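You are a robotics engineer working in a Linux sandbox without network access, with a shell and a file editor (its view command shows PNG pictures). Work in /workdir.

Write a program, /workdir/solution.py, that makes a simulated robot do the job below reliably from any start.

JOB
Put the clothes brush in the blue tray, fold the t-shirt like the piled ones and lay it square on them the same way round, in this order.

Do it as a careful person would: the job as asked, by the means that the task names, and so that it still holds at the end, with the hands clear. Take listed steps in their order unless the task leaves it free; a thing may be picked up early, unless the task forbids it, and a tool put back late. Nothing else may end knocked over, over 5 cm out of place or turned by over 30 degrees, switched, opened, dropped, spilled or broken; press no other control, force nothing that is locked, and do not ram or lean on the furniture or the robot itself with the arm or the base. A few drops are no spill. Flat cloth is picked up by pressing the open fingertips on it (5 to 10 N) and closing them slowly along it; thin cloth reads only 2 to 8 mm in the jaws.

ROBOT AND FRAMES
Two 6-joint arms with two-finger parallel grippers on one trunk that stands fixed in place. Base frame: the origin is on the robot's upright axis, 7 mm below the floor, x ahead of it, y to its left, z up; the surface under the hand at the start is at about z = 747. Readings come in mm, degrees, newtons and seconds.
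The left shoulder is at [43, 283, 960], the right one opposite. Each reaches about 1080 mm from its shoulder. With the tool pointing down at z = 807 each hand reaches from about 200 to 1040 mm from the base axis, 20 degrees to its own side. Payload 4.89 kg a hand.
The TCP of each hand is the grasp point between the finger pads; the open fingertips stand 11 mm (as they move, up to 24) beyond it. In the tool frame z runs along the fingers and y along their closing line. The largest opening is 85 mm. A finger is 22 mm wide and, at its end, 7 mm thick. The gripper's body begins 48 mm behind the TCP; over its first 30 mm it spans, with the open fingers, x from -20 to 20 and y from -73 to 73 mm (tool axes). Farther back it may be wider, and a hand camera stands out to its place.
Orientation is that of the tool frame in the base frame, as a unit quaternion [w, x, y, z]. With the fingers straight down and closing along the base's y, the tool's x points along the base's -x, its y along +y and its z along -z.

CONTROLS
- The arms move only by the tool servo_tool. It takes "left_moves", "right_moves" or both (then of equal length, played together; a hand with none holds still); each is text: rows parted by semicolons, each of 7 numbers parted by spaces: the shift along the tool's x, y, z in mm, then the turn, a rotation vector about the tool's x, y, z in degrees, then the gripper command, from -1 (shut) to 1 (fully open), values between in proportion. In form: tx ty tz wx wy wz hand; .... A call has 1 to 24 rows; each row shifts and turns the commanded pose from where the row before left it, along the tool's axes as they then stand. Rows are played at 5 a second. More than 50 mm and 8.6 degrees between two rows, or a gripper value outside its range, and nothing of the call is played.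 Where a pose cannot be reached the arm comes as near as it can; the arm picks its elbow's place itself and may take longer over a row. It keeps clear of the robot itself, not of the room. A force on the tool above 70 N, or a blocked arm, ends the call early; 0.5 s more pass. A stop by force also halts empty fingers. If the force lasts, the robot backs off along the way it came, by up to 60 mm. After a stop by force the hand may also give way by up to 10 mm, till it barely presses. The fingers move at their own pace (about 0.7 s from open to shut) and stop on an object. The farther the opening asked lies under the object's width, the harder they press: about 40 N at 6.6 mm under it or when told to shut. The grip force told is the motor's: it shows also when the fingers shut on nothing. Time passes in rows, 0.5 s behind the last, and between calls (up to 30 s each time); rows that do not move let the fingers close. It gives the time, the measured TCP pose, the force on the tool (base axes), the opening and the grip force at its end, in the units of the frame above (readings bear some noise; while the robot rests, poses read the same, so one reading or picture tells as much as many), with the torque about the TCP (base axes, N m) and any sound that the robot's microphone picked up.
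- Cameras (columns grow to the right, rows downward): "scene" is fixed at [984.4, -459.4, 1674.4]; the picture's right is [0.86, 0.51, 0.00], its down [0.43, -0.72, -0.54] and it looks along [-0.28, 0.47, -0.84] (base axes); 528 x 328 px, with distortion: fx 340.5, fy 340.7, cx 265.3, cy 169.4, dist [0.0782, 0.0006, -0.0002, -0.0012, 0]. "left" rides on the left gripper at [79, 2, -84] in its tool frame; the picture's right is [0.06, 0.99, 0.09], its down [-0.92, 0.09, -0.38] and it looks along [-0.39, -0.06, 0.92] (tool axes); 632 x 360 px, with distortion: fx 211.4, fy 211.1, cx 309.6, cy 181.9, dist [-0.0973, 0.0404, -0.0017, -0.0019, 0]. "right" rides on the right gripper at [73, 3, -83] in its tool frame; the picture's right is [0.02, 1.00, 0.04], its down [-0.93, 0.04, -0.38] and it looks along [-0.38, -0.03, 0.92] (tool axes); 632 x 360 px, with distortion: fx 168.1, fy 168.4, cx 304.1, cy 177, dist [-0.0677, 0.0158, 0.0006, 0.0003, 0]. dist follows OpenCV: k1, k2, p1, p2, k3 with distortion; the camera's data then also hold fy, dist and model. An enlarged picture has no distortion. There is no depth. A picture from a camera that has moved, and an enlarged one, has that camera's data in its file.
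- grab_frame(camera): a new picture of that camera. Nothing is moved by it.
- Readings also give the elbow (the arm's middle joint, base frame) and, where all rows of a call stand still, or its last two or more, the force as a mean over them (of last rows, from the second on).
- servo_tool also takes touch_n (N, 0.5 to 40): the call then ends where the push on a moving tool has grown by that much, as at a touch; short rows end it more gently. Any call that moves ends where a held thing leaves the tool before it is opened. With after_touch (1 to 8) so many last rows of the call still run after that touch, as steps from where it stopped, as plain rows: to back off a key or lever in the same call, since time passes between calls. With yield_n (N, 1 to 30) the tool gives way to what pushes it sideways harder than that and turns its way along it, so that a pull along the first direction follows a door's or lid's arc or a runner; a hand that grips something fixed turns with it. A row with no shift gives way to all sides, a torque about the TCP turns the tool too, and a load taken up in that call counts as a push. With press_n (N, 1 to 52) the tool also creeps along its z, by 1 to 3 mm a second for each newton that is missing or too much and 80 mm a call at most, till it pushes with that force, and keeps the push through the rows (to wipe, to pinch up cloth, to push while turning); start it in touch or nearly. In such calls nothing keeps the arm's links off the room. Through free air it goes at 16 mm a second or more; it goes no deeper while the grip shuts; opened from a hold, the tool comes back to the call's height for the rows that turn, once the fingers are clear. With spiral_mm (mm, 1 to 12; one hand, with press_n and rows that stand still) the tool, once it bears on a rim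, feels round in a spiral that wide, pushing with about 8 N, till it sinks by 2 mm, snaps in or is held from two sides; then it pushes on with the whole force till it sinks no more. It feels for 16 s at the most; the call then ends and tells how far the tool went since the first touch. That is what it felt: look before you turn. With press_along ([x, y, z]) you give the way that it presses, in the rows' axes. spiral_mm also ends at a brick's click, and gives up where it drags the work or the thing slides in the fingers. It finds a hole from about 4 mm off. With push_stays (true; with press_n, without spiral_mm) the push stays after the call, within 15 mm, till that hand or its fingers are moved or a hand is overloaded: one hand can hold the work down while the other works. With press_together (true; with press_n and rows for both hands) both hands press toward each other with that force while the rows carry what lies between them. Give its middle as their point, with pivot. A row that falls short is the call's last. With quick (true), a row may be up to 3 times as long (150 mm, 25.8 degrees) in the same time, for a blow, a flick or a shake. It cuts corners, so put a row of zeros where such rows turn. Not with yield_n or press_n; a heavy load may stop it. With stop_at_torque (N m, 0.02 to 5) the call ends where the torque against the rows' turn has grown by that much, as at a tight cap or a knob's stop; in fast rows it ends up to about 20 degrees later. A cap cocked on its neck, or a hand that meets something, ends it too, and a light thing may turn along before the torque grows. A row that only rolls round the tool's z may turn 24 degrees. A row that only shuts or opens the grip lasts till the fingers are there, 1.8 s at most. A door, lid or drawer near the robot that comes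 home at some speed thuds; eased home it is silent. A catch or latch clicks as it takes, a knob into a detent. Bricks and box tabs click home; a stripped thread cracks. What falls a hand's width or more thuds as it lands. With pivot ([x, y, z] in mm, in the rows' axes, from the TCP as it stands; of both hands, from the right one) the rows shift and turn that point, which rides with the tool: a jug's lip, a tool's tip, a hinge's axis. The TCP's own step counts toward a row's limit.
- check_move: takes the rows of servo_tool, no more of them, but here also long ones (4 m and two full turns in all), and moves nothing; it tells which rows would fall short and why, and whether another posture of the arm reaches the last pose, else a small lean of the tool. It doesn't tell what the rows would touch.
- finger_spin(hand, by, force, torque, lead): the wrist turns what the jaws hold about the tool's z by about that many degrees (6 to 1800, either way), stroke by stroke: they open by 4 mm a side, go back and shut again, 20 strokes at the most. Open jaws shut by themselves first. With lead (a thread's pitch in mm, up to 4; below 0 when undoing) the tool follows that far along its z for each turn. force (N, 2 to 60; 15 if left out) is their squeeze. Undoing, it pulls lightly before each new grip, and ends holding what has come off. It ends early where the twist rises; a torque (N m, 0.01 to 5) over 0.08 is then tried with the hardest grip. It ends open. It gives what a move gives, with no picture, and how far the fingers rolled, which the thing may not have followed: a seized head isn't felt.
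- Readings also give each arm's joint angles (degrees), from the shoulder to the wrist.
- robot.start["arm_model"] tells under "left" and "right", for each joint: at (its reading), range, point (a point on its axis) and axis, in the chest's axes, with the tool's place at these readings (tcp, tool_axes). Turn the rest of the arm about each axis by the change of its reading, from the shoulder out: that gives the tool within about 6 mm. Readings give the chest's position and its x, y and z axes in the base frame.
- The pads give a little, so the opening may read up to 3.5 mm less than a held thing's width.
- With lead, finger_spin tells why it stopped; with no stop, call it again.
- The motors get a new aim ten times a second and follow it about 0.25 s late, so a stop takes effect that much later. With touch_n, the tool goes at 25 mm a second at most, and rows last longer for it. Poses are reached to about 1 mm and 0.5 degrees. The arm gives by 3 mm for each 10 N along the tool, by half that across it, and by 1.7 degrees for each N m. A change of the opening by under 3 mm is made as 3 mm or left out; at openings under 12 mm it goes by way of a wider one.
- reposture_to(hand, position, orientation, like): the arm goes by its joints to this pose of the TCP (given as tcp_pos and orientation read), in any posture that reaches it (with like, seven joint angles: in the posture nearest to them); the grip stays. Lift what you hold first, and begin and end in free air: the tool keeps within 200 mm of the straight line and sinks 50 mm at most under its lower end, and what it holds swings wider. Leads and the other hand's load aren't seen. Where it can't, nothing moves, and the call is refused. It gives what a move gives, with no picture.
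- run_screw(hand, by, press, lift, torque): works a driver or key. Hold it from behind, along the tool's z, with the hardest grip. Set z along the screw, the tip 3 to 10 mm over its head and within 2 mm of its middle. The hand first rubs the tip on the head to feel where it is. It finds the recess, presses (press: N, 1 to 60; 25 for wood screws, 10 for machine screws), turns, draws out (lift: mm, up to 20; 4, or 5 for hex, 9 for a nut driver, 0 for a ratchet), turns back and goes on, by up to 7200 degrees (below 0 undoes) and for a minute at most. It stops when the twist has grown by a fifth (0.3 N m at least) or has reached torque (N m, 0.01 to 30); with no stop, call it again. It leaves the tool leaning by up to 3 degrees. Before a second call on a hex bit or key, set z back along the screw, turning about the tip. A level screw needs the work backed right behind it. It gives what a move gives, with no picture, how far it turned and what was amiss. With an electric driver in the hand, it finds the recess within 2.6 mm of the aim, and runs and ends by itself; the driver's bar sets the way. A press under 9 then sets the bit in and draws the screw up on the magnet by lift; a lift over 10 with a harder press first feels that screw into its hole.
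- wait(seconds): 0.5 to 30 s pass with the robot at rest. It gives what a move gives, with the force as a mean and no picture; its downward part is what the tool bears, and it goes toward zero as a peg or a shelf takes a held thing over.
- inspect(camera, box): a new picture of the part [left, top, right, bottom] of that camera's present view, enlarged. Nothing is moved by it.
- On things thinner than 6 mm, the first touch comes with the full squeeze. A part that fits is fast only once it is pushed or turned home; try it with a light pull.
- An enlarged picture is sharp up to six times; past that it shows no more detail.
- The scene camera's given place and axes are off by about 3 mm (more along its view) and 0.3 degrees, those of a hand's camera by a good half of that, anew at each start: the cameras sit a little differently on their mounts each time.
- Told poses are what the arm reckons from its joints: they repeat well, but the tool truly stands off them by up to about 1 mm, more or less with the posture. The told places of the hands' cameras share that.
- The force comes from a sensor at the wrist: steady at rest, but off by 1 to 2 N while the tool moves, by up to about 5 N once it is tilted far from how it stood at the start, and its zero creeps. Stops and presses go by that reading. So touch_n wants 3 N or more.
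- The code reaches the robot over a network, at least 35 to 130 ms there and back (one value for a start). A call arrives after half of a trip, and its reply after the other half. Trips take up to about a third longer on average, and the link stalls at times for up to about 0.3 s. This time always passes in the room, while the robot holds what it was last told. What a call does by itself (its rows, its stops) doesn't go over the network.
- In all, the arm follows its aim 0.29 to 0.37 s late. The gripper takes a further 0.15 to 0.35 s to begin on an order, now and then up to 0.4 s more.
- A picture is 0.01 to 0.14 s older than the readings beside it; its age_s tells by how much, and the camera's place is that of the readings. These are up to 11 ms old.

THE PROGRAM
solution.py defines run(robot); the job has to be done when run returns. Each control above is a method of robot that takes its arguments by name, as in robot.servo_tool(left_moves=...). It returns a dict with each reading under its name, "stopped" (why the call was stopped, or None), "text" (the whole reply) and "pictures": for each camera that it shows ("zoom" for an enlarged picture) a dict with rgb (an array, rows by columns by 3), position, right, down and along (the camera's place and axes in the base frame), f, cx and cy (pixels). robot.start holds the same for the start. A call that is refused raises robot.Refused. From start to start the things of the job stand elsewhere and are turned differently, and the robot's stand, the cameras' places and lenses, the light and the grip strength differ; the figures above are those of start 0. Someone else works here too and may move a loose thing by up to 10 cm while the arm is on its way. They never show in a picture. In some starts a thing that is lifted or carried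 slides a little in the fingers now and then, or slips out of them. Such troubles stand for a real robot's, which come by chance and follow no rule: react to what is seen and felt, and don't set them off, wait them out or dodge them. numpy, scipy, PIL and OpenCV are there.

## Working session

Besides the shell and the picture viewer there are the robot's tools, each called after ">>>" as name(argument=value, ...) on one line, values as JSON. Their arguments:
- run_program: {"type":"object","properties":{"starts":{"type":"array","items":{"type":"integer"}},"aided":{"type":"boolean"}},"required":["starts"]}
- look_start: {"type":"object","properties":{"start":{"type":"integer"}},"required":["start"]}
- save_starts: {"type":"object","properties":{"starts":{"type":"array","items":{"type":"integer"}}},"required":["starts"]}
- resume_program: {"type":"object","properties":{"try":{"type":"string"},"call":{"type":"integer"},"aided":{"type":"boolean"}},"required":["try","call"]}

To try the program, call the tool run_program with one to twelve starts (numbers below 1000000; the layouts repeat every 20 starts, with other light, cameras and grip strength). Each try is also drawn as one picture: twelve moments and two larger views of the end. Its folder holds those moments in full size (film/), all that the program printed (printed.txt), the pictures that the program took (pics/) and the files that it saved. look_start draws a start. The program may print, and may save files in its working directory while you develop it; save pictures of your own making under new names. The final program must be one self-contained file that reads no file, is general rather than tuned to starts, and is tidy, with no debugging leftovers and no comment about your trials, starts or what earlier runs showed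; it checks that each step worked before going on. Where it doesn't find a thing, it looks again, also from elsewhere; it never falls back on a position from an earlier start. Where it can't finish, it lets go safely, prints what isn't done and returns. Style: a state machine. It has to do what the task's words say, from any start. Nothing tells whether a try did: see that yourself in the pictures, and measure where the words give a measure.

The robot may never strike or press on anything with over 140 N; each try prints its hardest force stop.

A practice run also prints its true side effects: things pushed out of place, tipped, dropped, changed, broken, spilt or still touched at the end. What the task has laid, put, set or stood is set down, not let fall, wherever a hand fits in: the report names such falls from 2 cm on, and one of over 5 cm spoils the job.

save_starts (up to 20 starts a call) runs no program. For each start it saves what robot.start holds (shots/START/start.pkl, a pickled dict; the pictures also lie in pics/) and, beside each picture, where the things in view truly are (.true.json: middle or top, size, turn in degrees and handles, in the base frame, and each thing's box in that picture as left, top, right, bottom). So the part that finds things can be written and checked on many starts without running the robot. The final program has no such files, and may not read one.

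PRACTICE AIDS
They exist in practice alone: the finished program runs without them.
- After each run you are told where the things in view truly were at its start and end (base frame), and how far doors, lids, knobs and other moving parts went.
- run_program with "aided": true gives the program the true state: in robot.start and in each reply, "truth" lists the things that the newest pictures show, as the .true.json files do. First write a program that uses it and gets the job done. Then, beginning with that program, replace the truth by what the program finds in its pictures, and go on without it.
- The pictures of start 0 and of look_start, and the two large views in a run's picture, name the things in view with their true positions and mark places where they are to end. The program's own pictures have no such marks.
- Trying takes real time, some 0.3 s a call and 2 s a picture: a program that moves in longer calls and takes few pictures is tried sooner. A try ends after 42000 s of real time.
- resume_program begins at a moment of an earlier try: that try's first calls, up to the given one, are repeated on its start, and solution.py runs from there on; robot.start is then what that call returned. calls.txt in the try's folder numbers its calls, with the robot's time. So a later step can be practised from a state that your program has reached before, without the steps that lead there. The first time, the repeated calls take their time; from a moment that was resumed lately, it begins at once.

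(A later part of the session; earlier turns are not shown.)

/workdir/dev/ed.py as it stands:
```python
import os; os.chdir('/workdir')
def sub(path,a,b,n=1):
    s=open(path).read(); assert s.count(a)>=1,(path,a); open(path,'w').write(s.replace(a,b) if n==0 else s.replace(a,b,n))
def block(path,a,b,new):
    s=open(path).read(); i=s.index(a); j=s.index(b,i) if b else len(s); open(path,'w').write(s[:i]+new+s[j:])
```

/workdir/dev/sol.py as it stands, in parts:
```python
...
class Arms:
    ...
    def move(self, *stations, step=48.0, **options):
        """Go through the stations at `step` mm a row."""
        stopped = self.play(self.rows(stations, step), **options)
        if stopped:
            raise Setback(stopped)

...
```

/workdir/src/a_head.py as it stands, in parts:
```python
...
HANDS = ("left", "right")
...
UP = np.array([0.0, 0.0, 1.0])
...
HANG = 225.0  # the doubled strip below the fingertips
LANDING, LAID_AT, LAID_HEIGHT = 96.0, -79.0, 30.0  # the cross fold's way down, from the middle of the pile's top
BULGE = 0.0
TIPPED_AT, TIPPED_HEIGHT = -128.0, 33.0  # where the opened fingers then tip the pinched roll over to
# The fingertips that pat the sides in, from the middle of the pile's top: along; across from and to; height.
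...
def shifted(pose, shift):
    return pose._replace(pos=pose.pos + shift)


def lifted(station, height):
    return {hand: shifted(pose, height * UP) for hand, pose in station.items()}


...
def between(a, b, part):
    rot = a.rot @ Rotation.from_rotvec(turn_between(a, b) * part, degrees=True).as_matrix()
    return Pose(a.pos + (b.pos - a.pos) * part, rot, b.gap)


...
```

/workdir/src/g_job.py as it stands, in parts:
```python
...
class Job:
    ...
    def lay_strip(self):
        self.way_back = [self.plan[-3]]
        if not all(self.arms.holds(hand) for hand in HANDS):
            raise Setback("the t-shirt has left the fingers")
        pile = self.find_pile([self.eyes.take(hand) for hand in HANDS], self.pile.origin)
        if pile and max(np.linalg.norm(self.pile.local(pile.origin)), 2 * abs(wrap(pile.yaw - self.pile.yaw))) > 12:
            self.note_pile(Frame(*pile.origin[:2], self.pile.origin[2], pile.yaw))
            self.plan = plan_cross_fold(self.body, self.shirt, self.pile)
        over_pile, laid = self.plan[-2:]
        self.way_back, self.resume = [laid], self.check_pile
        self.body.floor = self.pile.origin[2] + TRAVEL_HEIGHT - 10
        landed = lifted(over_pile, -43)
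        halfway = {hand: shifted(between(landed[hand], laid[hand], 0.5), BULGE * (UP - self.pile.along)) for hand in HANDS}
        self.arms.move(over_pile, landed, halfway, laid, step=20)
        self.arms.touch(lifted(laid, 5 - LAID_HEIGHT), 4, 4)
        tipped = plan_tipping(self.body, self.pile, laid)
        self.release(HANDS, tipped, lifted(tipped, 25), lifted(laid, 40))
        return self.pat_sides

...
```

View /workdir/dev/sheet.png

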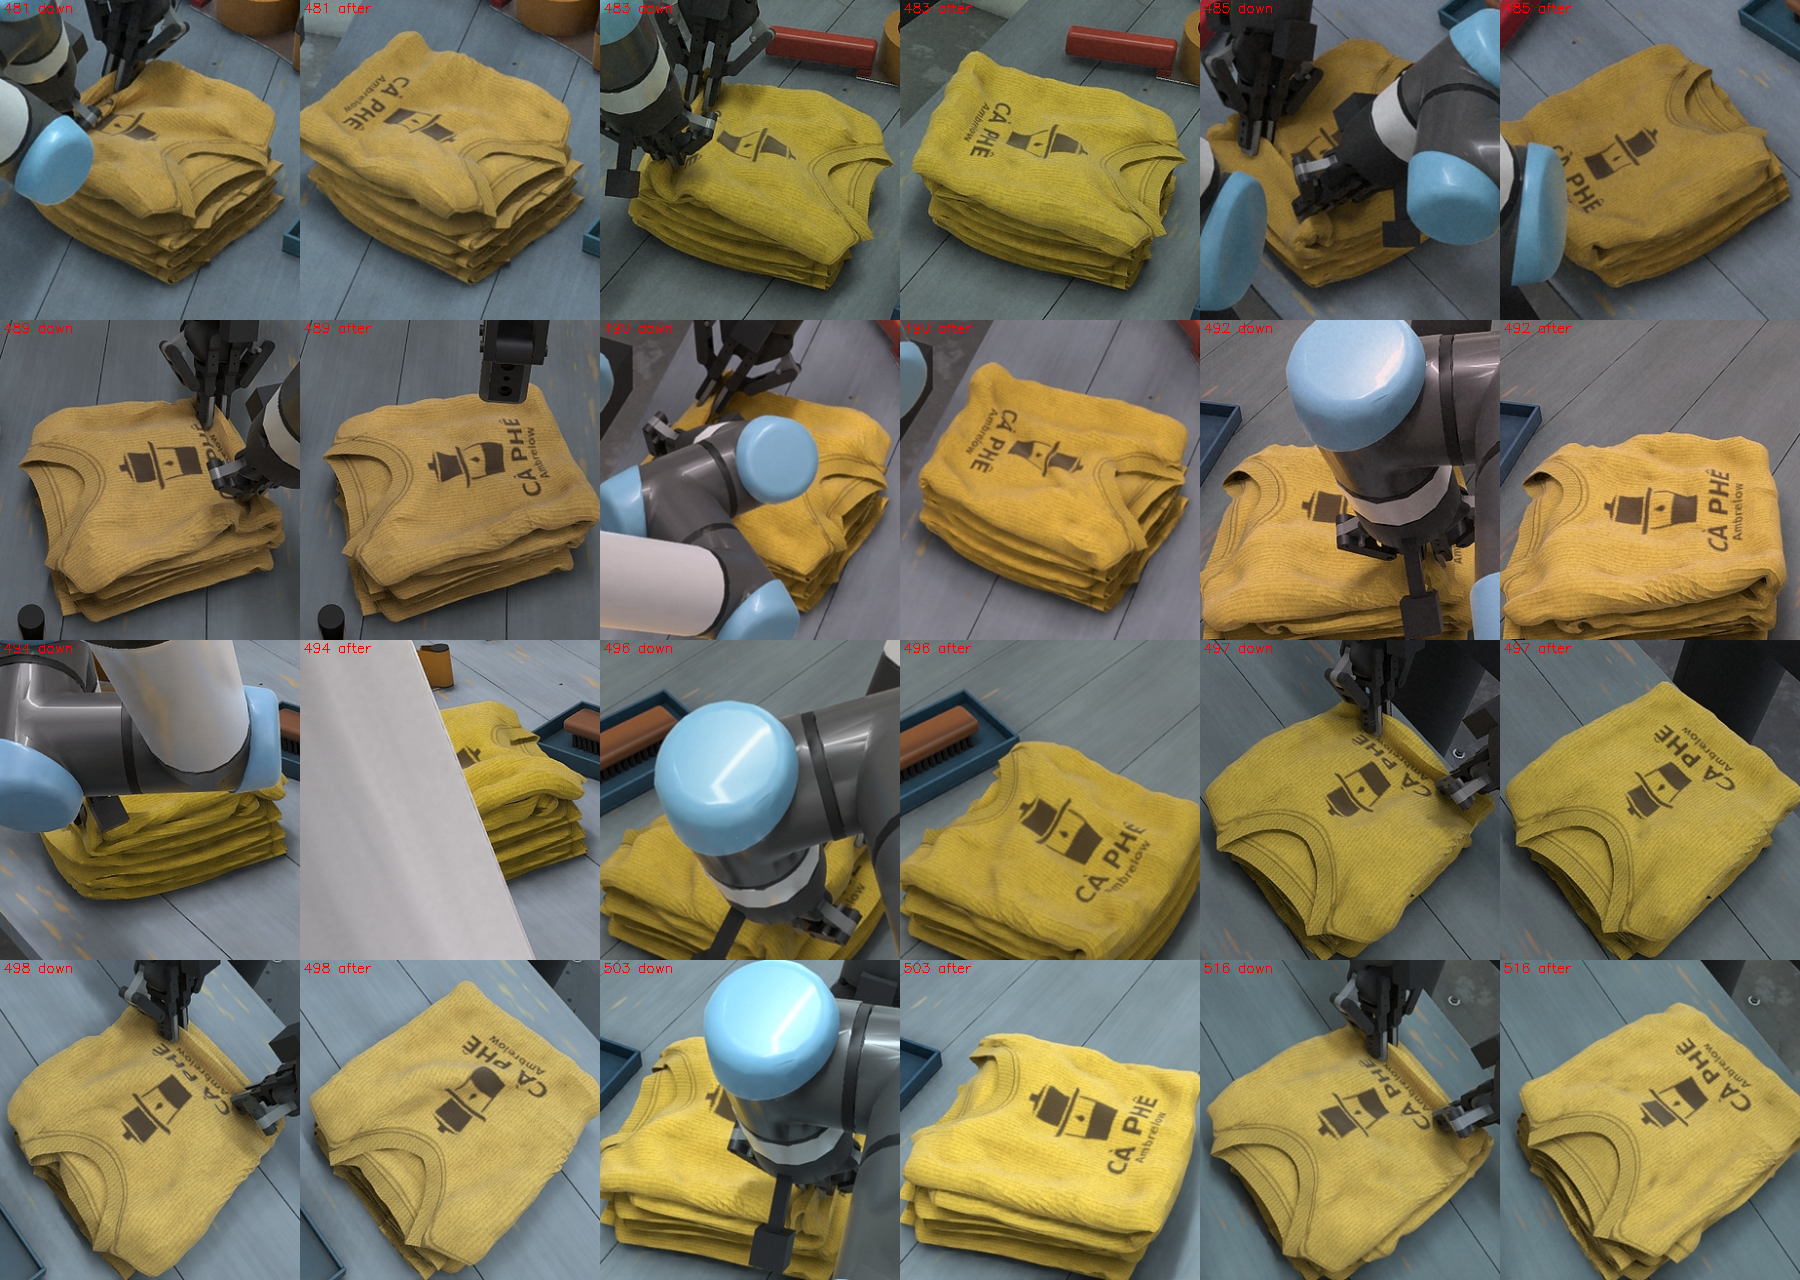

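```bash
cd /workdir; cat src/d_see.py
```

```text
# ---------------------------------------------------------------- pictures

def project(camera, points):
    """Columns and rows of these points in a camera's picture; far outside where it can't see them."""
    ray = points - camera["position"]
    depth = ray @ camera["along"]
    x, y = (ray @ camera[axis] / np.maximum(depth, 1.0) for axis in ("right", "down"))
    r = np.minimum(x * x + y * y, 9.0)
    valid = (depth > 1) & (r < 9)
    if camera.get("dist") is not None:
        k1, k2, p1, p2, k3 = camera["dist"]
        valid &= 1 + 3 * k1 * r + 5 * k2 * r ** 2 + 7 * k3 * r ** 3 > 0.2
        gain = 1 + k1 * r + k2 * r ** 2 + k3 * r ** 3
        x, y = (x * gain + 2 * p1 * x * y + p2 * (r + 2 * x * x),
                y * gain + 2 * p2 * x * y + p1 * (r + 2 * y * y))
    return (np.where(valid, camera["f"] * x + camera["cx"], -1e3),
            np.where(valid, camera.get("fy", camera["f"]) * y + camera["cy"], -1e3))


def ramp(value, low, high):
    return np.clip((value - low) / (high - low), 0, 1).astype(np.float32)


def disc(radius):
    return cv2.getStructuringElement(cv2.MORPH_ELLIPSE, (2 * int(radius) + 1,) * 2)


class View:
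    """A hand camera's picture, sorted into colour layers against the table's own colour."""

    def __init__(self, picture, pose):
        self.camera, self.pose = picture, pose
        log = np.log(cv2.GaussianBlur(np.float32(picture["rgb"]), (0, 0), 0.7) + 6)
        red, green, light = log[..., 0] - log[..., 1], log[..., 1] - log[..., 2], log[..., :2].mean(-1)
        plain = (np.abs(red + green) < 0.35) & (light > np.percentile(light, 90) - 1.2)
        if plain.mean() > 0.03:
            table = plain & (red + green <= np.median((red + green)[plain]))  # bluer than the floor
            red, green = red - np.median(red[table]), green - np.median(green[table])
        hue = np.degrees(np.arctan2(green, red))
        cloth = (green > 0.45) & (hue > 58) & (hue < 100)
        strength, tone = (np.median(green[cloth]), np.median(hue[cloth])) if cloth.mean() > 0.01 else (0.8, 72)
        self.layers = {
            "yellow": ramp(green / strength, 0.22, 0.72) * ramp(hue, tone - 20, tone - 10),
            "brown": ramp(red, 0.12, 0.24) * ramp(red, 0.7, 0.58) * ramp(hue, -12, -2) * ramp(hue, tone - 7, tone - 15),
            "blue": ramp(-red - green, 0.03, 0.15),
            "light": np.float32(light),
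        }
        with_glare = cv2.morphologyEx(cv2.erode(self.layers["brown"], disc(3)), cv2.MORPH_CLOSE, np.ones((1, 121)))
        self.layers["near brown"] = cv2.dilate(with_glare, disc(7))

    def hidden(self, points):
        """Which of these points the camera's own hand covers."""
        eye = (self.camera["position"] - self.pose.pos) @ self.pose.rot
        ray = np.float32((points - self.camera["position"]) @ self.pose.rot)
        slope_x, slope_y = (ray[..., i] / np.maximum(ray[..., 2], 1.0) for i in (0, 1))
        half, tip = self.pose.gap / 2, tip_length(self.pose.gap)
        hidden = slope_x < -1.3
        for z in np.arange(tip + 3, -56, -8):
            inner = np.interp(z, [-50, tip - 36], [0, half - 4])
            outer = np.interp(z, [-35, tip - 25, tip], [78, half + 22, half + 13])
            y = np.abs(eye[1] + slope_y * (z - eye[2]))
            hidden |= (np.abs(eye[0] + slope_x * (z - eye[2])) < 16) & (y > inner) & (y < outer)
        return hidden

    def read(self, layer, points):
        """The layer's values at these points, and whether each is in the picture."""
        image = self.layers[layer]
        u, v = project(self.camera, points)
        inside = (u > 1) & (v > 1) & (u < image.shape[1] - 2) & (v < image.shape[0] - 2)
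        return ndimage.map_coordinates(image, [v, u], order=1, mode="nearest"), inside

    def sample(self, layer, points):
        values, inside = self.read(layer, points)
        if layer == "blue":
            inside &= self.read("near brown", points)[0] < 0.5
        return values, inside & ~self.hidden(points)


class Chart:
    """A level grid in a frame, for looking at the views from straight above."""

    def __init__(self, frame, along, across, cell):
        self.frame, self.cell = frame, cell
        self.a, self.b = np.meshgrid(np.arange(along[0], along[1] + 1e-6, cell),
                                     np.arange(across[0], across[1] + 1e-6, cell), indexing="ij")
        self.points = frame.at(self.a, self.b)

    def layer(self, views, name):
        """The layer, mostly from the steepest view of each cell, and which cells are seen at all."""
        total, weights = np.zeros(self.a.shape), np.zeros(self.a.shape)
        for view in views:
            values, seen = view.sample(name, self.points)
            ray = view.camera["position"] - self.points
            weight = seen * (ray[..., 2] / np.linalg.norm(ray, axis=-1)) ** 24
            total, weights = total + weight * values, weights + weight
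        return np.float32(total / np.maximum(weights, 1e-30)), weights > 0

    def filled(self, polygon):
        cells = (np.asarray(polygon) - [self.a[0, 0], self.b[0, 0]])[:, ::-1] / self.cell
        return cv2.fillPoly(np.zeros(self.a.shape, np.uint8), [np.int32(np.round(cells * 16))], 1, shift=4) > 0

    def opened(self, mask, radius):
        return cv2.morphologyEx(np.uint8(mask), cv2.MORPH_OPEN, disc(radius / self.cell)) > 0

    def grown(self, mask, radius):
        return cv2.dilate(np.uint8(mask), disc(radius / self.cell)) > 0

    def pieces(self, mask, least_area):
        """The connected parts of a mask, the largest first."""
        _, labels, stats, _ = cv2.connectedComponentsWithStats(np.uint8(mask))
        areas = stats[1:, cv2.CC_STAT_AREA] * self.cell ** 2
        return [labels == i + 1 for i in np.argsort(-areas) if areas[i] >= least_area]

    def rectangle(self, mask):
        """The smallest rectangle round a mask: its frame (along its length), length and width."""
        (a, b), (length, width), yaw = cv2.minAreaRect(np.float32(np.c_[self.a[mask], self.b[mask]]))
        if length < width:
            length, width, yaw = width, length, yaw + 90
        return self.frame.moved(a, b, yaw=yaw), length + self.cell / 2, width + self.cell / 2


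def work_chart(height, cell, near=None, reach=220):
    """A chart round a place, or else of all that the hands can reach."""
    if near is None:
        return Chart(Frame(0, 0, height), (120, 1120), (-760, 760), cell)
    return Chart(Frame(near[0], near[1], height), (-reach, reach), (-reach, reach), cell)


def best_match(chart, image, radius, pattern, yaws):
    """The frame in which a pattern (a function of a turned chart) matches the image best."""
    radius = chart.cell * round(radius / chart.cell)
    patch = Chart(Frame(0, 0, 0), (-radius, radius), (-radius, radius), chart.cell)
    found = []
    for yaw in yaws:
        score = cv2.filter2D(np.float32(image), -1, np.float32(pattern(patch, yaw)),
                             borderType=cv2.BORDER_CONSTANT)
        cell = np.unravel_index(score.argmax(), score.shape)
        found.append((score[cell], chart.a[cell], chart.b[cell], yaw))
    _, a, b, yaw = max(found)
    return chart.frame.moved(a, b, yaw=yaw)


def match_outline(views, layer, chart, outline, yaws, within=True):
    """Roughly where a shape of this colour lies, `within` a part of the chart."""
    middle = (outline.min(0) + outline.max(0)) / 2

    def pattern(patch, yaw):
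        shape = patch.filled(Frame(0, 0, 0, yaw).at(*(outline - middle).T)[:, :2])
        return 2.0 * shape - patch.grown(shape, 24)

    values, seen = chart.layer(views, layer)
    radius = np.linalg.norm(outline - middle, axis=1).max() + 24
    return best_match(chart, (2 * values * within - 0.8) * seen, radius, pattern, yaws).moved(*-middle)


def fit_outline(views, layer, frame, outline, free_height=False, slack=2.0):
    """Settle an outline on the colour edges. Gives its frame and the part of it that is confirmed."""
    spots, normals = [], []
    for p, q in zip(outline, np.roll(outline, -1, axis=0)):
        count = int(np.linalg.norm(q - p) / 10)
        spots += [p + (q - p) * (i + 0.5) / count for i in range(count)]
        normals += [unit([p[1] - q[1], q[0] - p[0]])] * count
    spots, normals = np.array(spots), np.array(normals)
    confirmed = 0.0
    for reach, scale in ((28, 5.0), (16, slack), (14, slack)):
        steps = np.arange(-reach, reach + 1.0)
        lines = frame.at(*np.moveaxis(spots[:, None] + steps[:, None] * normals[:, None], -1, 0))
        index, edges, eyes = [], [], []
        for view in views:
            values, seen = view.sample(layer, lines)
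            values = ndimage.uniform_filter1d(values, 3, axis=1)
            falls = (values[:, :-1] >= 0.5) & (values[:, 1:] < 0.5) & seen[:, :-1] & seen[:, 1:]
            for i in np.flatnonzero(falls.any(1)):
                j = min(np.flatnonzero(falls[i]), key=lambda j: abs(j - reach))
                index.append(i)
                edges.append(lines[i, j:j + 2].mean(0))
                eyes.append(view.camera["position"])
        if len(index) < 12:
            return frame, 0.0
        index, eyes = np.array(index), np.array(eyes)
        rays, height = np.array(edges) - eyes, frame.origin[2]

        def misfit(p):
            z = p[3] if free_height else height
            hits = eyes + rays * ((z - eyes[:, 2]) / rays[:, 2])[:, None]
            return ((Frame(p[0], p[1], z, p[2]).local(hits) - spots[index]) * normals[index]).sum(1)

        guess = [*frame.origin[:2], frame.yaw] + [height] * free_height
        fit = optimize.least_squares(misfit, guess, loss="cauchy", f_scale=scale, x_scale="jac", max_nfev=25)
        frame = Frame(*fit.x[:2], fit.x[3] if free_height else height, fit.x[2])
        confirmed = len(set(index[np.abs(fit.fun) < 3 + slack])) / len(spots)
    return frame, confirmed


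def box_outline(size):
    return np.array([(-1, 1), (1, 1), (1, -1), (-1, -1)]) * size[:2] / 2


def shirt_outline(folded):
    """The shirt's outline with these sides (1 left, -1 right) folded under."""
    outline = []
    for side in (1, -1):
        half = HALF_OUTLINE
        if side in folded:
            half = [(0, HEM_PINCH[1]), (470, SHOULDER_PINCH[1])] + [p for p in half if p[1] < SHOULDER_PINCH[1]]
        outline += [(a, side * b) for a, b in half][::side]
    return np.array(outline, float)


def off_pile(chart, pile, margin=0.0):
    return (np.abs(pile.local(chart.points)) > FOLDED / 2 + margin).any(-1)


def find_shirt(views, table, folded=(), near=None, pile=None, free_height=False):
    """The shirt's frame, at the middle of its hem and on the table, or None."""
    outline, lift = shirt_outline(folded), 8 if len(folded) == 2 else 4
    chart = work_chart(table + lift, 8, near, 440)
    frame = match_outline(views, "yellow", chart, outline, range(-60, 61, 4), pile is None or off_pile(chart, pile))
    frame, confirmed = fit_outline(views, "yellow", frame, outline, free_height, 6 if len(folded) == 2 else 2)
    return frame.moved(height=-lift) if confirmed > 0.3 else None


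def find_tray(views, table, near=None):
    """The tray's frame, at its middle and on the table, or None."""
    outline, lift = box_outline(TRAY), 0.8 * TRAY[2]
    chart = work_chart(table + lift, 8 if near is None else 5, near, 260)
    frame = match_outline(views, "blue", chart, outline, range(0, 180, 5))
    frame, confirmed = fit_outline(views, "blue", frame, outline, slack=6)
    return frame.moved(height=-lift) if confirmed > 0.4 else None


def find_brush(views, table, near=None):
    """The brush's frame, at its middle and on what it lies on, or None."""
    lift = 0.8 * BRUSH[2]
    chart = work_chart(table + lift, 4 if near is None else 2, near, 200)
    brown, _ = chart.layer(views, "brown")
    found = []
    for piece in chart.pieces(chart.opened(brown > 0.5, 6), 1800):
        frame, length, width = chart.rectangle(piece)
        fill = piece.sum() * chart.cell ** 2 / (length * width)
        if 115 < length < 175 and 15 < width < 75 and fill > 0.7:
            found.append((abs(length - BRUSH[0]) + abs(width - BRUSH[1]), frame.moved(height=-lift)))
    return min(found, key=lambda f: f[0])[1] if found else None


def lies_there(view, brush):
    """Whether a close picture shows the brush on this frame, with room for the fingers beside it."""
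    chart = Chart(brush.moved(height=0.9 * BRUSH[2]), (-52, 52), (-52, 52), 4)
    brown, seen = chart.layer([view], "brown")
    on, beside = seen & (np.abs(chart.b) < 14), seen & (np.abs(chart.b) > 34)
    return (brown[on] > 0.5).sum() > 0.85 * on.sum() and (brown[beside] > 0.5).sum() <= 0.1 * beside.sum()


def bare_area(views, layer, frame, outline, margin):
    """The largest patch (mm2) well inside an outline where close pictures don't show its colour."""
    chart = Chart(frame, *zip(outline.min(0) - 8, outline.max(0) + 8), 3)
    values, seen = chart.layer(views, layer)
    covered = ndimage.binary_fill_holes((values > 0.5) | ~seen)
    bare = chart.opened(~covered & ~chart.grown(~chart.filled(outline), margin), 3)
    return max((piece.sum() for piece in chart.pieces(bare, 0)), default=0) * chart.cell ** 2


def print_pattern(a, b, blur):
    """How dark the chest print is at these places round the chest point."""
    return sum(dark * ramp(np.minimum(a - a0, a1 - a), -blur, blur) * ramp(np.minimum(b - b0, b1 - b), -blur, blur)
               for a0, a1, b0, b1, dark in PRINT)


def find_print(views, height, near=None, apart_from=None):
    """The frame of a folded shirt's top, by its chest print: at its middle, along to the collar; or None."""
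    chart = work_chart(height, 4, near)
    yellow, light = (chart.layer(views, name)[0] for name in ("yellow", "light"))
    cloth = cv2.morphologyEx(yellow, cv2.MORPH_CLOSE, disc(6)) > 0.5
    dark = np.minimum(cv2.morphologyEx(light, cv2.MORPH_BLACKHAT, disc(6)), 0.9) * ~chart.grown(~cloth, 8)
    if apart_from is not None:
        dark *= np.linalg.norm((chart.points - apart_from)[..., :2], axis=-1) > 170

    def pattern(patch, yaw):
        a, b = np.moveaxis(Frame(0, 0, 0, yaw).local(patch.points), -1, 0)
        field = (a > -112) & (a < 30) & (np.abs(b) < 62)
        shape = print_pattern(a, b, 4)
        return (shape - shape[field].mean()) * field

    frame = best_match(chart, dark, 128, pattern, range(0, 360, 8))
    a, b = (g.ravel() for g in np.meshgrid(np.arange(-108, 28, 2.5), np.arange(-60, 61, 2.5)))
    shape = print_pattern(a, b, 2.5)
    usable = [(v, v.sample("light", frame.at(a, b))[1]) for v in views]
    usable = [(view, seen) for view, seen in usable if seen.mean() > 0.8]
    if not usable:
        return None

    def unlikeness(p):
        points = Frame(*p).at(a, b)
        return np.mean([np.corrcoef(view.read("light", points[seen])[0], shape[seen])[0, 1]
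                        for view, seen in usable])

    guess = np.array([*frame.origin, frame.yaw])
    fit = optimize.minimize(unlikeness, guess, method="Nelder-Mead", options={
        "initial_simplex": np.vstack([guess, guess + np.diag([4, 4, 8, 4])]), "xatol": 0.2, "fatol": 1e-3})
    return Frame(*fit.x) if fit.fun < -0.6 and abs(fit.x[2] - height) < 45 else None


Flap = namedtuple("Flap", "crease tip depth area")


def find_flaps(views, shirt, folded=()):
    """The parts that are missing from the shirt's outline because they are turned over, the deepest first.

    Each has the frame of its crease (along: outward), and the place where its tip belongs.
    """
    chart = Chart(shirt.moved(height=8), (-20, 520), (-300, 300), 3)
    yellow, seen = chart.layer(views, "yellow")
    cloth = ndimage.binary_fill_holes(yellow > 0.5)
    whole = chart.filled(shirt_outline(folded))
    flaps = []
    for piece in chart.pieces(chart.opened(whole & seen & ~cloth, 6), 500):
        border = chart.grown(piece, 6) & cloth
        if border.sum() < 8:
            continue
        line = np.float32(np.c_[chart.a[border], chart.b[border]])
        da, db, a, b = cv2.fitLine(line, cv2.DIST_HUBER, 0, 0.01, 0.01).ravel()
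        cells = np.c_[chart.a[piece], chart.b[piece]]
        out = np.array([db, -da]) * np.sign((cells.mean(0) - [a, b]) @ [db, -da])
        beyond = (cells - [a, b]) @ out
        depth = beyond.max()
        tip = cells[beyond > depth - 5].mean(0)
        crease = shirt.moved(*(tip - out * ((tip - [a, b]) @ out)), yaw=heading(out))
        flaps.append(Flap(crease, shirt.at(*tip), depth, piece.sum() * chart.cell ** 2))
    return sorted(flaps, key=lambda flap: -flap.depth)


def sticking_out(views, shirt, side, pile):
    """How much of the shirt (mm2) lies well beyond the fold line on this side."""
    line = SHOULDER_PINCH[1] + 28
    chart = Chart(shirt.moved(height=8), (-20, 520), sorted((side * line, side * (line + 60))), 3)
    beyond = (chart.layer(views, "yellow")[0] > 0.5) & off_pile(chart, pile, 40)
    return chart.opened(beyond, 3).sum() * chart.cell ** 2


def top_layer(views, pile):
    """The places (along, across) that are covered by the pile with what lies on it."""
    chart = Chart(pile.moved(height=16), (-190, 190), (-190, 190), 2)
    pieces = chart.pieces(chart.opened(chart.layer(views, "yellow")[0] > 0.5, 4), 0)
    return np.c_[chart.a[pieces[0]], chart.b[pieces[0]]] if pieces else np.zeros((1, 2))
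```

```bash
cd /workdir; for d in runs/024*; do echo $d $(grep -c '== recover' $d/log.txt) $(grep '^==' $d/log.txt | cut -c4- | tr '\n' ' ' | sed 's/survey feel_table look_for_brush aim_at_brush grasp_brush carry_brush set_brush_down look_for_brush/B/'); done; grep -h 'touch_n' runs/024*/log.txt | grep -o 'F\[[^]]*\]' | tr -d 'F[]' | awk -F, '{f=sqrt($1*$1+$2*$2+$3*$3); if(f>15) print f}' | sort -n | tail; grep -h -i 'touch' runs/024_start483/log.txt | cut -c1-260 | head -20; grep -h 'top_layer\|find_print' runs/024*/notes.txt | tail -50
```

```text
runs/024_start481 0 B examine_shirt stroke_flap examine_shirt fold_side examine_shirt fold_side examine_shirt examine_pile lift_strip lay_strip pat_sides check_pile finish
runs/024_start483 0 B examine_shirt stroke_flap examine_shirt fold_side examine_shirt fold_side examine_shirt examine_pile lift_strip lay_strip pat_sides check_pile finish
runs/024_start485 0 B examine_shirt stroke_flap examine_shirt fold_side examine_shirt fold_side examine_shirt examine_pile lift_strip lay_strip pat_sides check_pile finish
runs/024_start489 0 B examine_shirt stroke_flap examine_shirt fold_side examine_shirt fold_side examine_shirt examine_pile lift_strip lay_strip pat_sides check_pile finish
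runs/024_start490 0 B examine_shirt fold_side examine_shirt fold_side examine_shirt examine_pile lift_strip lay_strip pat_sides check_pile finish
runs/024_start492 0 B examine_shirt fold_side examine_shirt fold_side examine_shirt examine_pile lift_strip lay_strip pat_sides check_pile finish
runs/024_start494 0 B examine_shirt fold_side examine_shirt fold_side examine_shirt examine_pile lift_strip lay_strip pat_sides check_pile finish
runs/024_start496 0 B examine_shirt stroke_flap examine_shirt fold_side examine_shirt fold_side examine_shirt examine_pile lift_strip lay_strip pat_sides check_pile finish
runs/024_start497 0 B aim_at_brush grasp_brush carry_brush set_brush_down look_for_brush examine_shirt fold_side examine_shirt fold_side examine_shirt examine_pile lift_strip lay_strip pat_sides check_pile finish
runs/024_start498 0 B examine_shirt fold_side examine_shirt fold_side examine_shirt examine_pile lift_strip lay_strip pat_sides check_pile finish
runs/024_start503 0 B examine_shirt stroke_flap examine_shirt fold_side examine_shirt fold_side examine_shirt examine_pile lift_strip lay_strip pat_sides check_pile finish
runs/024_start516 0 B examine_shirt stroke_flap examine_shirt fold_side examine_shirt fold_side examine_shirt examine_pile lift_strip lay_strip pat_sides check_pile finish
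#7 servo {'touch_n': 4.0} real=9 t=8.7 | r [461.7,-364.0,780.2] F[0.3,0.4,0.7] g0.0/27.4 
#8 servo {'touch_n': 4.0} real=13 t=12.8 | r [461.7,-363.7,765.2] F[0.7,1.2,0.8] g0.0/27.1 stopped in row 18 (right hand): the force on the tool changed by as much as was asked; the
#24 servo {'touch_n': 6} real=32 t=32.2 | l [591.0,-330.9,774.6] F[0.3,2.1,-0.3] g85.2/0.1 
#29 servo {'touch_n': 5} real=51 t=46.9 | l [742.8,351.2,779.9] F[0.4,0.6,1.2] g44.0/33.3 stopped in row 22 (left hand): the force on the tool changed by as much as was asked; the 
#87 servo {'touch_n': 4.0} real=988 t=128.1 | l [501.5,291.2,841.2] F[0.5,0.1,0.8] g0.0/28.0 
#88 servo {'touch_n': 4.0} real=993 t=132.1 | l [501.5,290.6,826.6] F[0.2,0.0,1.5] g0.0/23.8 stopped in row 17 (left hand): the force on the tool changed by as much as was asked; the 
#102 servo {'touch_n': 4} real=1774 t=162.4 | l [409.2,315.6,840.5] F[0.4,-1.1,3.0] g8.0/6.9 | r [442.2,208.5,840.7] F[0.0,0.7,3.4] g6.4/9.3 stopped in row 7 (left hand): the force on the tool changed by as much as was asked; the c
#112 servo {'touch_n': 5} real=1912 t=180.2 | l [491.2,464.3,829.5] F[0.0,0.2,0.7] g50.4/0.0 | r [605.0,150.1,830.7] F[-0.2,0.1,1.0] g50.0/0.1 
#113 servo {'touch_n': 12} real=1965 t=183.6 | l [511.7,407.2,829.6] F[-0.4,0.8,1.0] g50.4/0.1 | r [584.1,207.0,830.9] F[0.9,-0.4,1.8] g50.0/0.0 
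   ~ find_print (350 433 808 2.5)
   ~ find_print (349 434 795 1.9)
   ~ find_print (346 434 801 1.1)
   ~ find_print (347 427 810 -0.3)
   ~ top_layer (array([-146., -110.]), array([108., 112.]))
   ~ find_print (407 445 788 21.8)
   ~ find_print (409 443 787 21.3)
   ~ find_print (412 445 799 21.4)
   ~ find_print (423 438 807 17.6)
   ~ top_layer (array([-128., -106.]), array([124., 104.]))
   ~ find_print (355 427 776 -3.3)
   ~ find_print (361 424 785 -3.5)
   ~ find_print (363 426 789 -3.4)
   ~ find_print (373 416 797 -3.5)
   ~ top_layer (array([-132., -102.]), array([114., 106.]))
   ~ find_print (484 354 794 37.0)
   ~ find_print (484 354 781 36.1)
   ~ find_print (486 356 789 36.7)
   ~ find_print (506 351 813 31.2)
   ~ top_layer (array([-122., -114.]), array([120., 108.]))
   ~ find_print (484 347 791 -8.6)
   ~ find_print (484 349 777 -8.8)
   ~ find_print (483 347 783 -9.0)
   ~ find_print (502 342 807 -8.5)
   ~ top_layer (array([-120., -110.]), array([122., 110.]))
   ~ find_print (493 416 804 5.4)
   ~ find_print (492 418 793 4.9)
   ~ find_print (492 418 797 5.0)
   ~ find_print (513 406 824 2.7)
   ~ top_layer (array([-120., -106.]), array([114.,  98.]))
   ~ find_print (474 266 796 6.2)
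   ~ find_print (472 266 780 6.0)
   ~ find_print (471 265 785 6.3)
   ~ find_print (496 261 813 7.2)
   ~ top_layer (array([-122., -110.]), array([128., 112.]))
   ~ find_print (546 252 804 3.2)
   ~ find_print (547 252 788 2.7)
   ~ find_print (545 250 797 3.0)
   ~ find_print (555 247 801 3.9)
   ~ top_layer (array([-132., -114.]), array([120., 112.]))
   ~ find_print (501 300 797 19.9)
   ~ find_print (501 300 791 19.4)
   ~ find_print (500 297 789 19.3)
   ~ find_print (508 283 823 13.8)
   ~ top_layer (array([-138., -102.]), array([118., 104.]))
   ~ find_print (493 418 803 4.8)
   ~ find_print (494 418 793 4.9)
   ~ find_print (493 417 798 4.3)
   ~ find_print (496 410 822 6.3)
   ~ top_layer (array([-138., -110.]), array([120., 116.]))
```

```bash
cd /workdir; sed -n '/== grasp_brush/,/== examine_shirt/p' runs/024_start497/log.txt | grep -v '^     [TP]' | cut -c1-230 | head -50; ls runs/024_start497/pics | head -30
```

```text
== grasp_brush
#19 servo  real=24 t=25.2 | r [445.0,-415.0,798.1] F[0.4,0.4,0.2] g85.2/0.0 
#20 grab_ {'camera': 'right'} real=25 
#21 servo {'touch_n': 6} real=26 t=27.3 | r [445.0,-414.9,766.0] F[0.5,-0.1,-0.1] g85.2/0.0 
#22 servo  real=29 t=30.5 | r [445.0,-414.9,766.1] F[-2.6,0.7,7.4] g43.6/31.6 
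   => grasp_brush shirt (318 -138 738 -3.1) pile (472 260 796 6.2) tray (764 243 734 99.7) brush (446 -414 734 169.4) table 734.2
== carry_brush
#23 servo  real=31 t=31.8 | r [444.2,-415.0,810.1] F[0.4,0.3,-0.9] g43.6/32.2 
#24 servo  real=33 t=34.1 | r [517.4,-150.4,809.2] F[0.2,-0.2,-0.8] g43.6/31.3 
   => carry_brush shirt (318 -138 738 -3.1) pile (472 260 796 6.2) tray (764 243 734 99.7) brush None table 734.2
== set_brush_down
#25 servo {'touch_n': 5} real=55 t=39.5 | r [518.5,-150.6,769.3] F[-0.6,0.0,1.3] g43.6/31.6 stopped in row 24 (right hand): the force on the tool changed by as much as was asked; the
#26 servo  real=67 t=41.0 | r [518.3,-150.9,768.4] F[0.1,0.4,-0.4] g67.6/0.0 
#27 servo  real=68 t=42.3 | r [518.1,-151.0,838.9] F[-0.2,0.5,-0.1] g67.6/0.0 
   => set_brush_down shirt (318 -138 738 -3.1) pile (472 260 796 6.2) tray (764 243 734 99.7) brush (517 -149 734 0.0) table 734.2
== look_for_brush
#29 servo  real=71 t=46.0 | l [807.1,241.0,1021.6] F[-0.1,0.3,1.0] g85.2/0.0 | r [399.6,-641.1,1198.7] F[0.1,1.2,0.1] g85.2/0.0 
#30 inspe {'camera': 'left', 'box': [243, 30, 425, 202]} real=72 
#32 servo  real=75 t=49.9 | l [398.6,638.9,1199.8] F[0.3,-0.2,0.6] g85.2/0.0 | r [552.3,-155.5,1021.7] F[0.3,0.1,-0.2] g85.2/0.0 
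#33 inspe {'camera': 'right', 'box': [226, 16, 429, 203]} real=76 
   => look_for_brush shirt (318 -138 738 -3.1) pile (472 260 796 6.2) tray (763 243 734 99.9) brush (517 -149 734 176.8) table 734.2
== aim_at_brush
#35 servo  real=79 t=54.7 | l [514.4,-150.8,874.3] F[-0.1,-0.3,0.3] g85.2/0.1 | r [400.1,-641.4,1199.1] F[0.5,0.7,0.0] g85.2/0.1 
#36 grab_ {'camera': 'left'} real=80 
   => aim_at_brush shirt (318 -138 738 -3.1) pile (472 260 796 6.2) tray (763 243 734 99.9) brush (521 -150 734 176.4) table 734.2
== grasp_brush
#37 servo  real=81 t=56.1 | l [514.5,-150.4,801.6] F[-0.1,0.1,0.7] g85.2/0.1 
#38 grab_ {'camera': 'left'} real=82 
#39 servo {'touch_n': 6} real=83 t=58.3 | l [514.8,-150.5,769.2] F[-0.1,0.1,1.2] g85.2/0.0 
#40 servo  real=90 t=61.5 | l [514.8,-150.4,769.2] F[0.1,0.3,1.0] g43.6/31.4 
   => grasp_brush shirt (318 -138 738 -3.1) pile (472 260 796 6.2) tray (763 243 734 99.9) brush (521 -150 734 176.4) table 734.2
== carry_brush
#41 servo  real=96 t=62.8 | l [514.7,-150.3,812.9] F[-0.4,-0.1,-0.4] g43.6/31.7 
#42 servo  real=102 t=67.3 | l [761.3,241.4,811.4] F[0.1,-0.6,-0.3] g43.6/31.6 
#43 grab_ {'camera': 'left'} real=103 
   => carry_brush shirt (318 -138 738 -3.1) pile (472 260 796 6.2) tray (763 243 734 99.9) brush None table 734.2
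== set_brush_down
#44 servo {'touch_n': 5} real=109 t=72.8 | l [761.8,241.1,770.7] F[0.8,-0.2,0.9] g43.6/31.8 stopped in row 24 (left hand): the force on the tool changed by as much as was asked; the 
#45 servo  real=111 t=74.2 | l [761.8,241.1,770.7] F[0.5,-0.1,0.5] g67.6/0.2 
#46 servo  real=111 t=75.5 | l [761.4,241.1,840.6] F[0.0,-0.2,0.1] g67.6/0.0 
   => set_brush_down shirt (318 -138 738 -3.1) pile (472 260 796 6.2) tray (763 243 734 99.9) brush (763 243 734 0.0) table 734.2
== look_for_brush
#48 servo  real=114 t=78.8 | l [808.2,244.6,1022.2] F[-0.3,-0.4,0.2] g85.2/0.0 | r [400.3,-641.9,1199.0] F[0.2,0.8,-0.3] g85.2/0.0 
#49 inspe {'camera': 'left', 'box': [243, 29, 424, 201]} real=115 
#51 servo  real=116 t=80.3 | l [808.2,244.6,1022.2] F[-0.1,-0.3,0.2] g85.2/0.1 | r [400.3,-642.0,1199.0] F[0.1,0.8,-0.3] g85.2/0.0 
#52 inspe {'camera': 'left', 'box': [243, 29, 424, 201]} real=117 
   => look_for_brush shirt (318 -138 738 -3.1) pile (472 260 796 6.2) tray (763 243 734 99.8) brush (761 239 734 99.5) table 734.2
== examine_shirt
000_left.json
000_left.png
000_right.json
000_right.png
000_scene.json
000_scene.png
003_zoom.json
003_zoom.png
004_zoom.json
004_zoom.png
014_zoom.json
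014_zoom.png
018_zoom.json
018_zoom.png
021_right.json
021_right.png
023_right.json
023_right.png
037_zoom.json
037_zoom.png
040_zoom.json
040_zoom.png
044_left.json
044_left.png
046_left.json
046_left.png
053_left.json
053_left.png
061_zoom.json
061_zoom.png
```

```bash
cd /workdir/dev; python3 - <<'E'
from ed import *
sub('src/a_head.py','BULGE = 0.0\n','')
sub('src/a_head.py','= 96.0, -79.0, 30.0','= 100.0, -79.0, 30.0')
sub('src/g_job.py','''        landed = lifted(over_pile, -43)
        halfway = {hand: shifted(between(landed[hand], laid[hand], 0.5), BULGE * (UP - self.pile.along)) for hand in HANDS}
        self.arms.move(over_pile, landed, halfway, laid, step=20)
''','''        self.arms.move(over_pile, lifted(over_pile, -43), laid, step=20)
''')
E
cd ..; ./build.sh; cp -r src dev/src_direct; ls dev; cat dev/trk.py; cat dev/ev.py; cat dev/rl.py
```

```text
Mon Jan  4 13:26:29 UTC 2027
data
e1.py
e10.py
e2.py
e3.py
e4.py
e5.py
e6.py
e7.py
e8.py
e9.py
ed.py
ev.py
ex.py
extra.py
full.py
geo.py
hook.py
m_left_0.png
m_left_1.png
m_left_2.png
m_left_3.png
m_right_0.png
m_right_1.png
m_right_2.png
m_right_3.png
m_scene_0.png
m_scene_1.png
m_scene_2.png
m_scene_3.png
mkres.py
mont.py
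o1.png
o1.py
o2.py
o2_0.png
o2_1.png
rl.py
seq.py
sheet.png
sheet.py
sheet2.png
sol.py
sq.py
src_direct
t1.py
t10.py
t11.py
t12.py
t13.py
t14.py
t15.py
t16.py
t2.py
t3.png
t3.py
t4.py
t5.py
t6.py
t7.py
t8.py
t9.py
trk.py
var.py
xlib.py
import sys,glob,re,ast,numpy as np
for d in [d for a in sys.argv[1:] for d in sorted(glob.glob(f'/workdir/runs/{a}*'),key=lambda d:int(d.split('start')[-1]))]:
    tag=None; out=[]
    for l in open(d+'/log.txt'):
        if l.startswith('@@'): tag=l.split()[1]
        if l.startswith('     T') and tag:
            t=ast.literal_eval(re.sub(r'([a-z_]+):',r'"\1":',l[7:])); o=np.array(t['own_corners']); n=np.array(t['neck'])
            out.append('%s h%d x%d d%d'%(tag,o[0,1]-o[1,1],o[2,1]-o[3,1],np.linalg.norm((o[2:]-n)[:,[0,2]],axis=1).mean())); tag=None
    print(d.split('start')[-1],' | '.join(out))
import sys,glob,re,ast,os,cv2,numpy as np
sys.path.insert(0,'/workdir/dev')
import geo
from sol import Frame
def truths(d):
    out=[]
    for l in open(d+'/log.txt'):
        if l.startswith('     T'): out.append(ast.literal_eval(re.sub(r'([a-z_]+):',r'"\1":',re.sub(r'lies_open: [0-9.]+,','',l[7:]))))
    return out
def pile_of(d,s):
    p=geo.truth(geo.load(s%20)[1])[2]; F=Frame(*p['centre'][:2],p['foot_top_z'][1],p['yaw']+90)
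    for l in open(d+'/log.txt'):
        if l.startswith('     P'):
            x,y,z,w=map(float,l.split()[1:]); 
            if z>F.origin[2]-12: F=Frame(x,y,z,w+90)
    return F
if __name__=='__main__':
  tiles=[]
  for d in [d for a in sys.argv[1:] for d in sorted(glob.glob(f'/workdir/runs/{a}*'),key=lambda d:int(d.split('start')[-1]))]:
    s=int(d.split('start')[-1]); F=pile_of(d,s); T=truths(d)
    L=lambda q:'(%d %d %d)'%(*F.local(q).round(),q[2]-F.origin[2])
    if T: t=T[-1]; print(s,'cor',*map(L,t['corners']),'hem',*map(L,t['own_corners'][:2]),'slv',*map(L,t['own_corners'][2:]),'neck',L(t['neck']),'top',round(t['top_z']-F.origin[2]))
    pics=[geo.loadpic(f) for f in sorted(glob.glob(d+'/pics/*.png'))[-5:]]
    top=min(pics[::-1],key=lambda p:np.linalg.norm(F.local(p['position']))//60)
    A,B=np.meshgrid(np.arange(165,-165,-1.),np.arange(150,-150,-1.),indexing='ij')
    u,v=geo.project(top,F.at(A,B,14)); im=cv2.remap(top['rgb'],u.astype('f4'),v.astype('f4'),1)
    for m,c in ((0,(0,0,255)),(25,(255,0,0))): cv2.rectangle(im,(150-108-m,165-122-m),(150+108+m,165+122+m),c,1)
    cv2.putText(im,os.path.basename(d),(3,12),0,.45,(255,255,255),1)
    z=pics[-1]['rgb']; h,w=z.shape[:2]; z=z[int(h*.08):int(h*.98),max(0,w//2-int(h*.5)):w//2+int(h*.5)]
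    tiles.append(np.hstack([im,cv2.resize(z,(360,330),interpolation=cv2.INTER_AREA)]))
  n=2 if len(tiles)<5 else 3
  while len(tiles)%n: tiles.append(tiles[0]*0)
  cv2.imwrite('/workdir/dev/sheet.png',np.vstack([np.hstack(tiles[i:i+n]) for i in range(0,len(tiles),n)])[:,:,::-1])
# load views of a run by state
from sol import *
import geo,glob,os,re,json
def run_views(d):
    files=sorted(f for f in glob.glob(d+'/pics/*.png') if not os.path.basename(f).startswith('000'))
    s=int(d.split('start')[-1]); out=[]; i=0; state=None; k=0
    C=lambda q:np.array([q['right'],q['down'],q['along']]).T
    gap={'left':85.,'right':85.}; pos={}; mount={}
    for l in open(d+'/log.txt'):
        if l.startswith('=='): state=l.split()[1]; k+=1
        for h in HANDS:
            m=re.search(r'\| '+h[0]+r' (\[.*?\]) F.*? g([-0-9.]+)/',l)
            if m: gap[h]=float(m[2]); pos[h]=np.array(eval(m[1]))
        m=re.match(r"#\d+ (inspe|grab_) \{'camera': '(\w+)'",l)
        if m:
            f=files[i]; i+=1; h=m[2]
            if h=='scene': continue
            def mk(f=f,h=h,g=gap[h],P=pos.get(h)):
                p=geo.loadpic(f); p0=geo.loadpic(f'{d}/pics/000_{h}.png'); return View(p,Pose(P,C(p)@C(p0).T@tool_down(),g))
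            out.append((state,k,f,mk))
    return out
def runs(*pre): return [d for a in pre for d in sorted(glob.glob(f'/workdir/runs/{a}*'),key=lambda d:int(d.split('start')[-1]))]
def num(d): return int(d.split('start')[-1])
```

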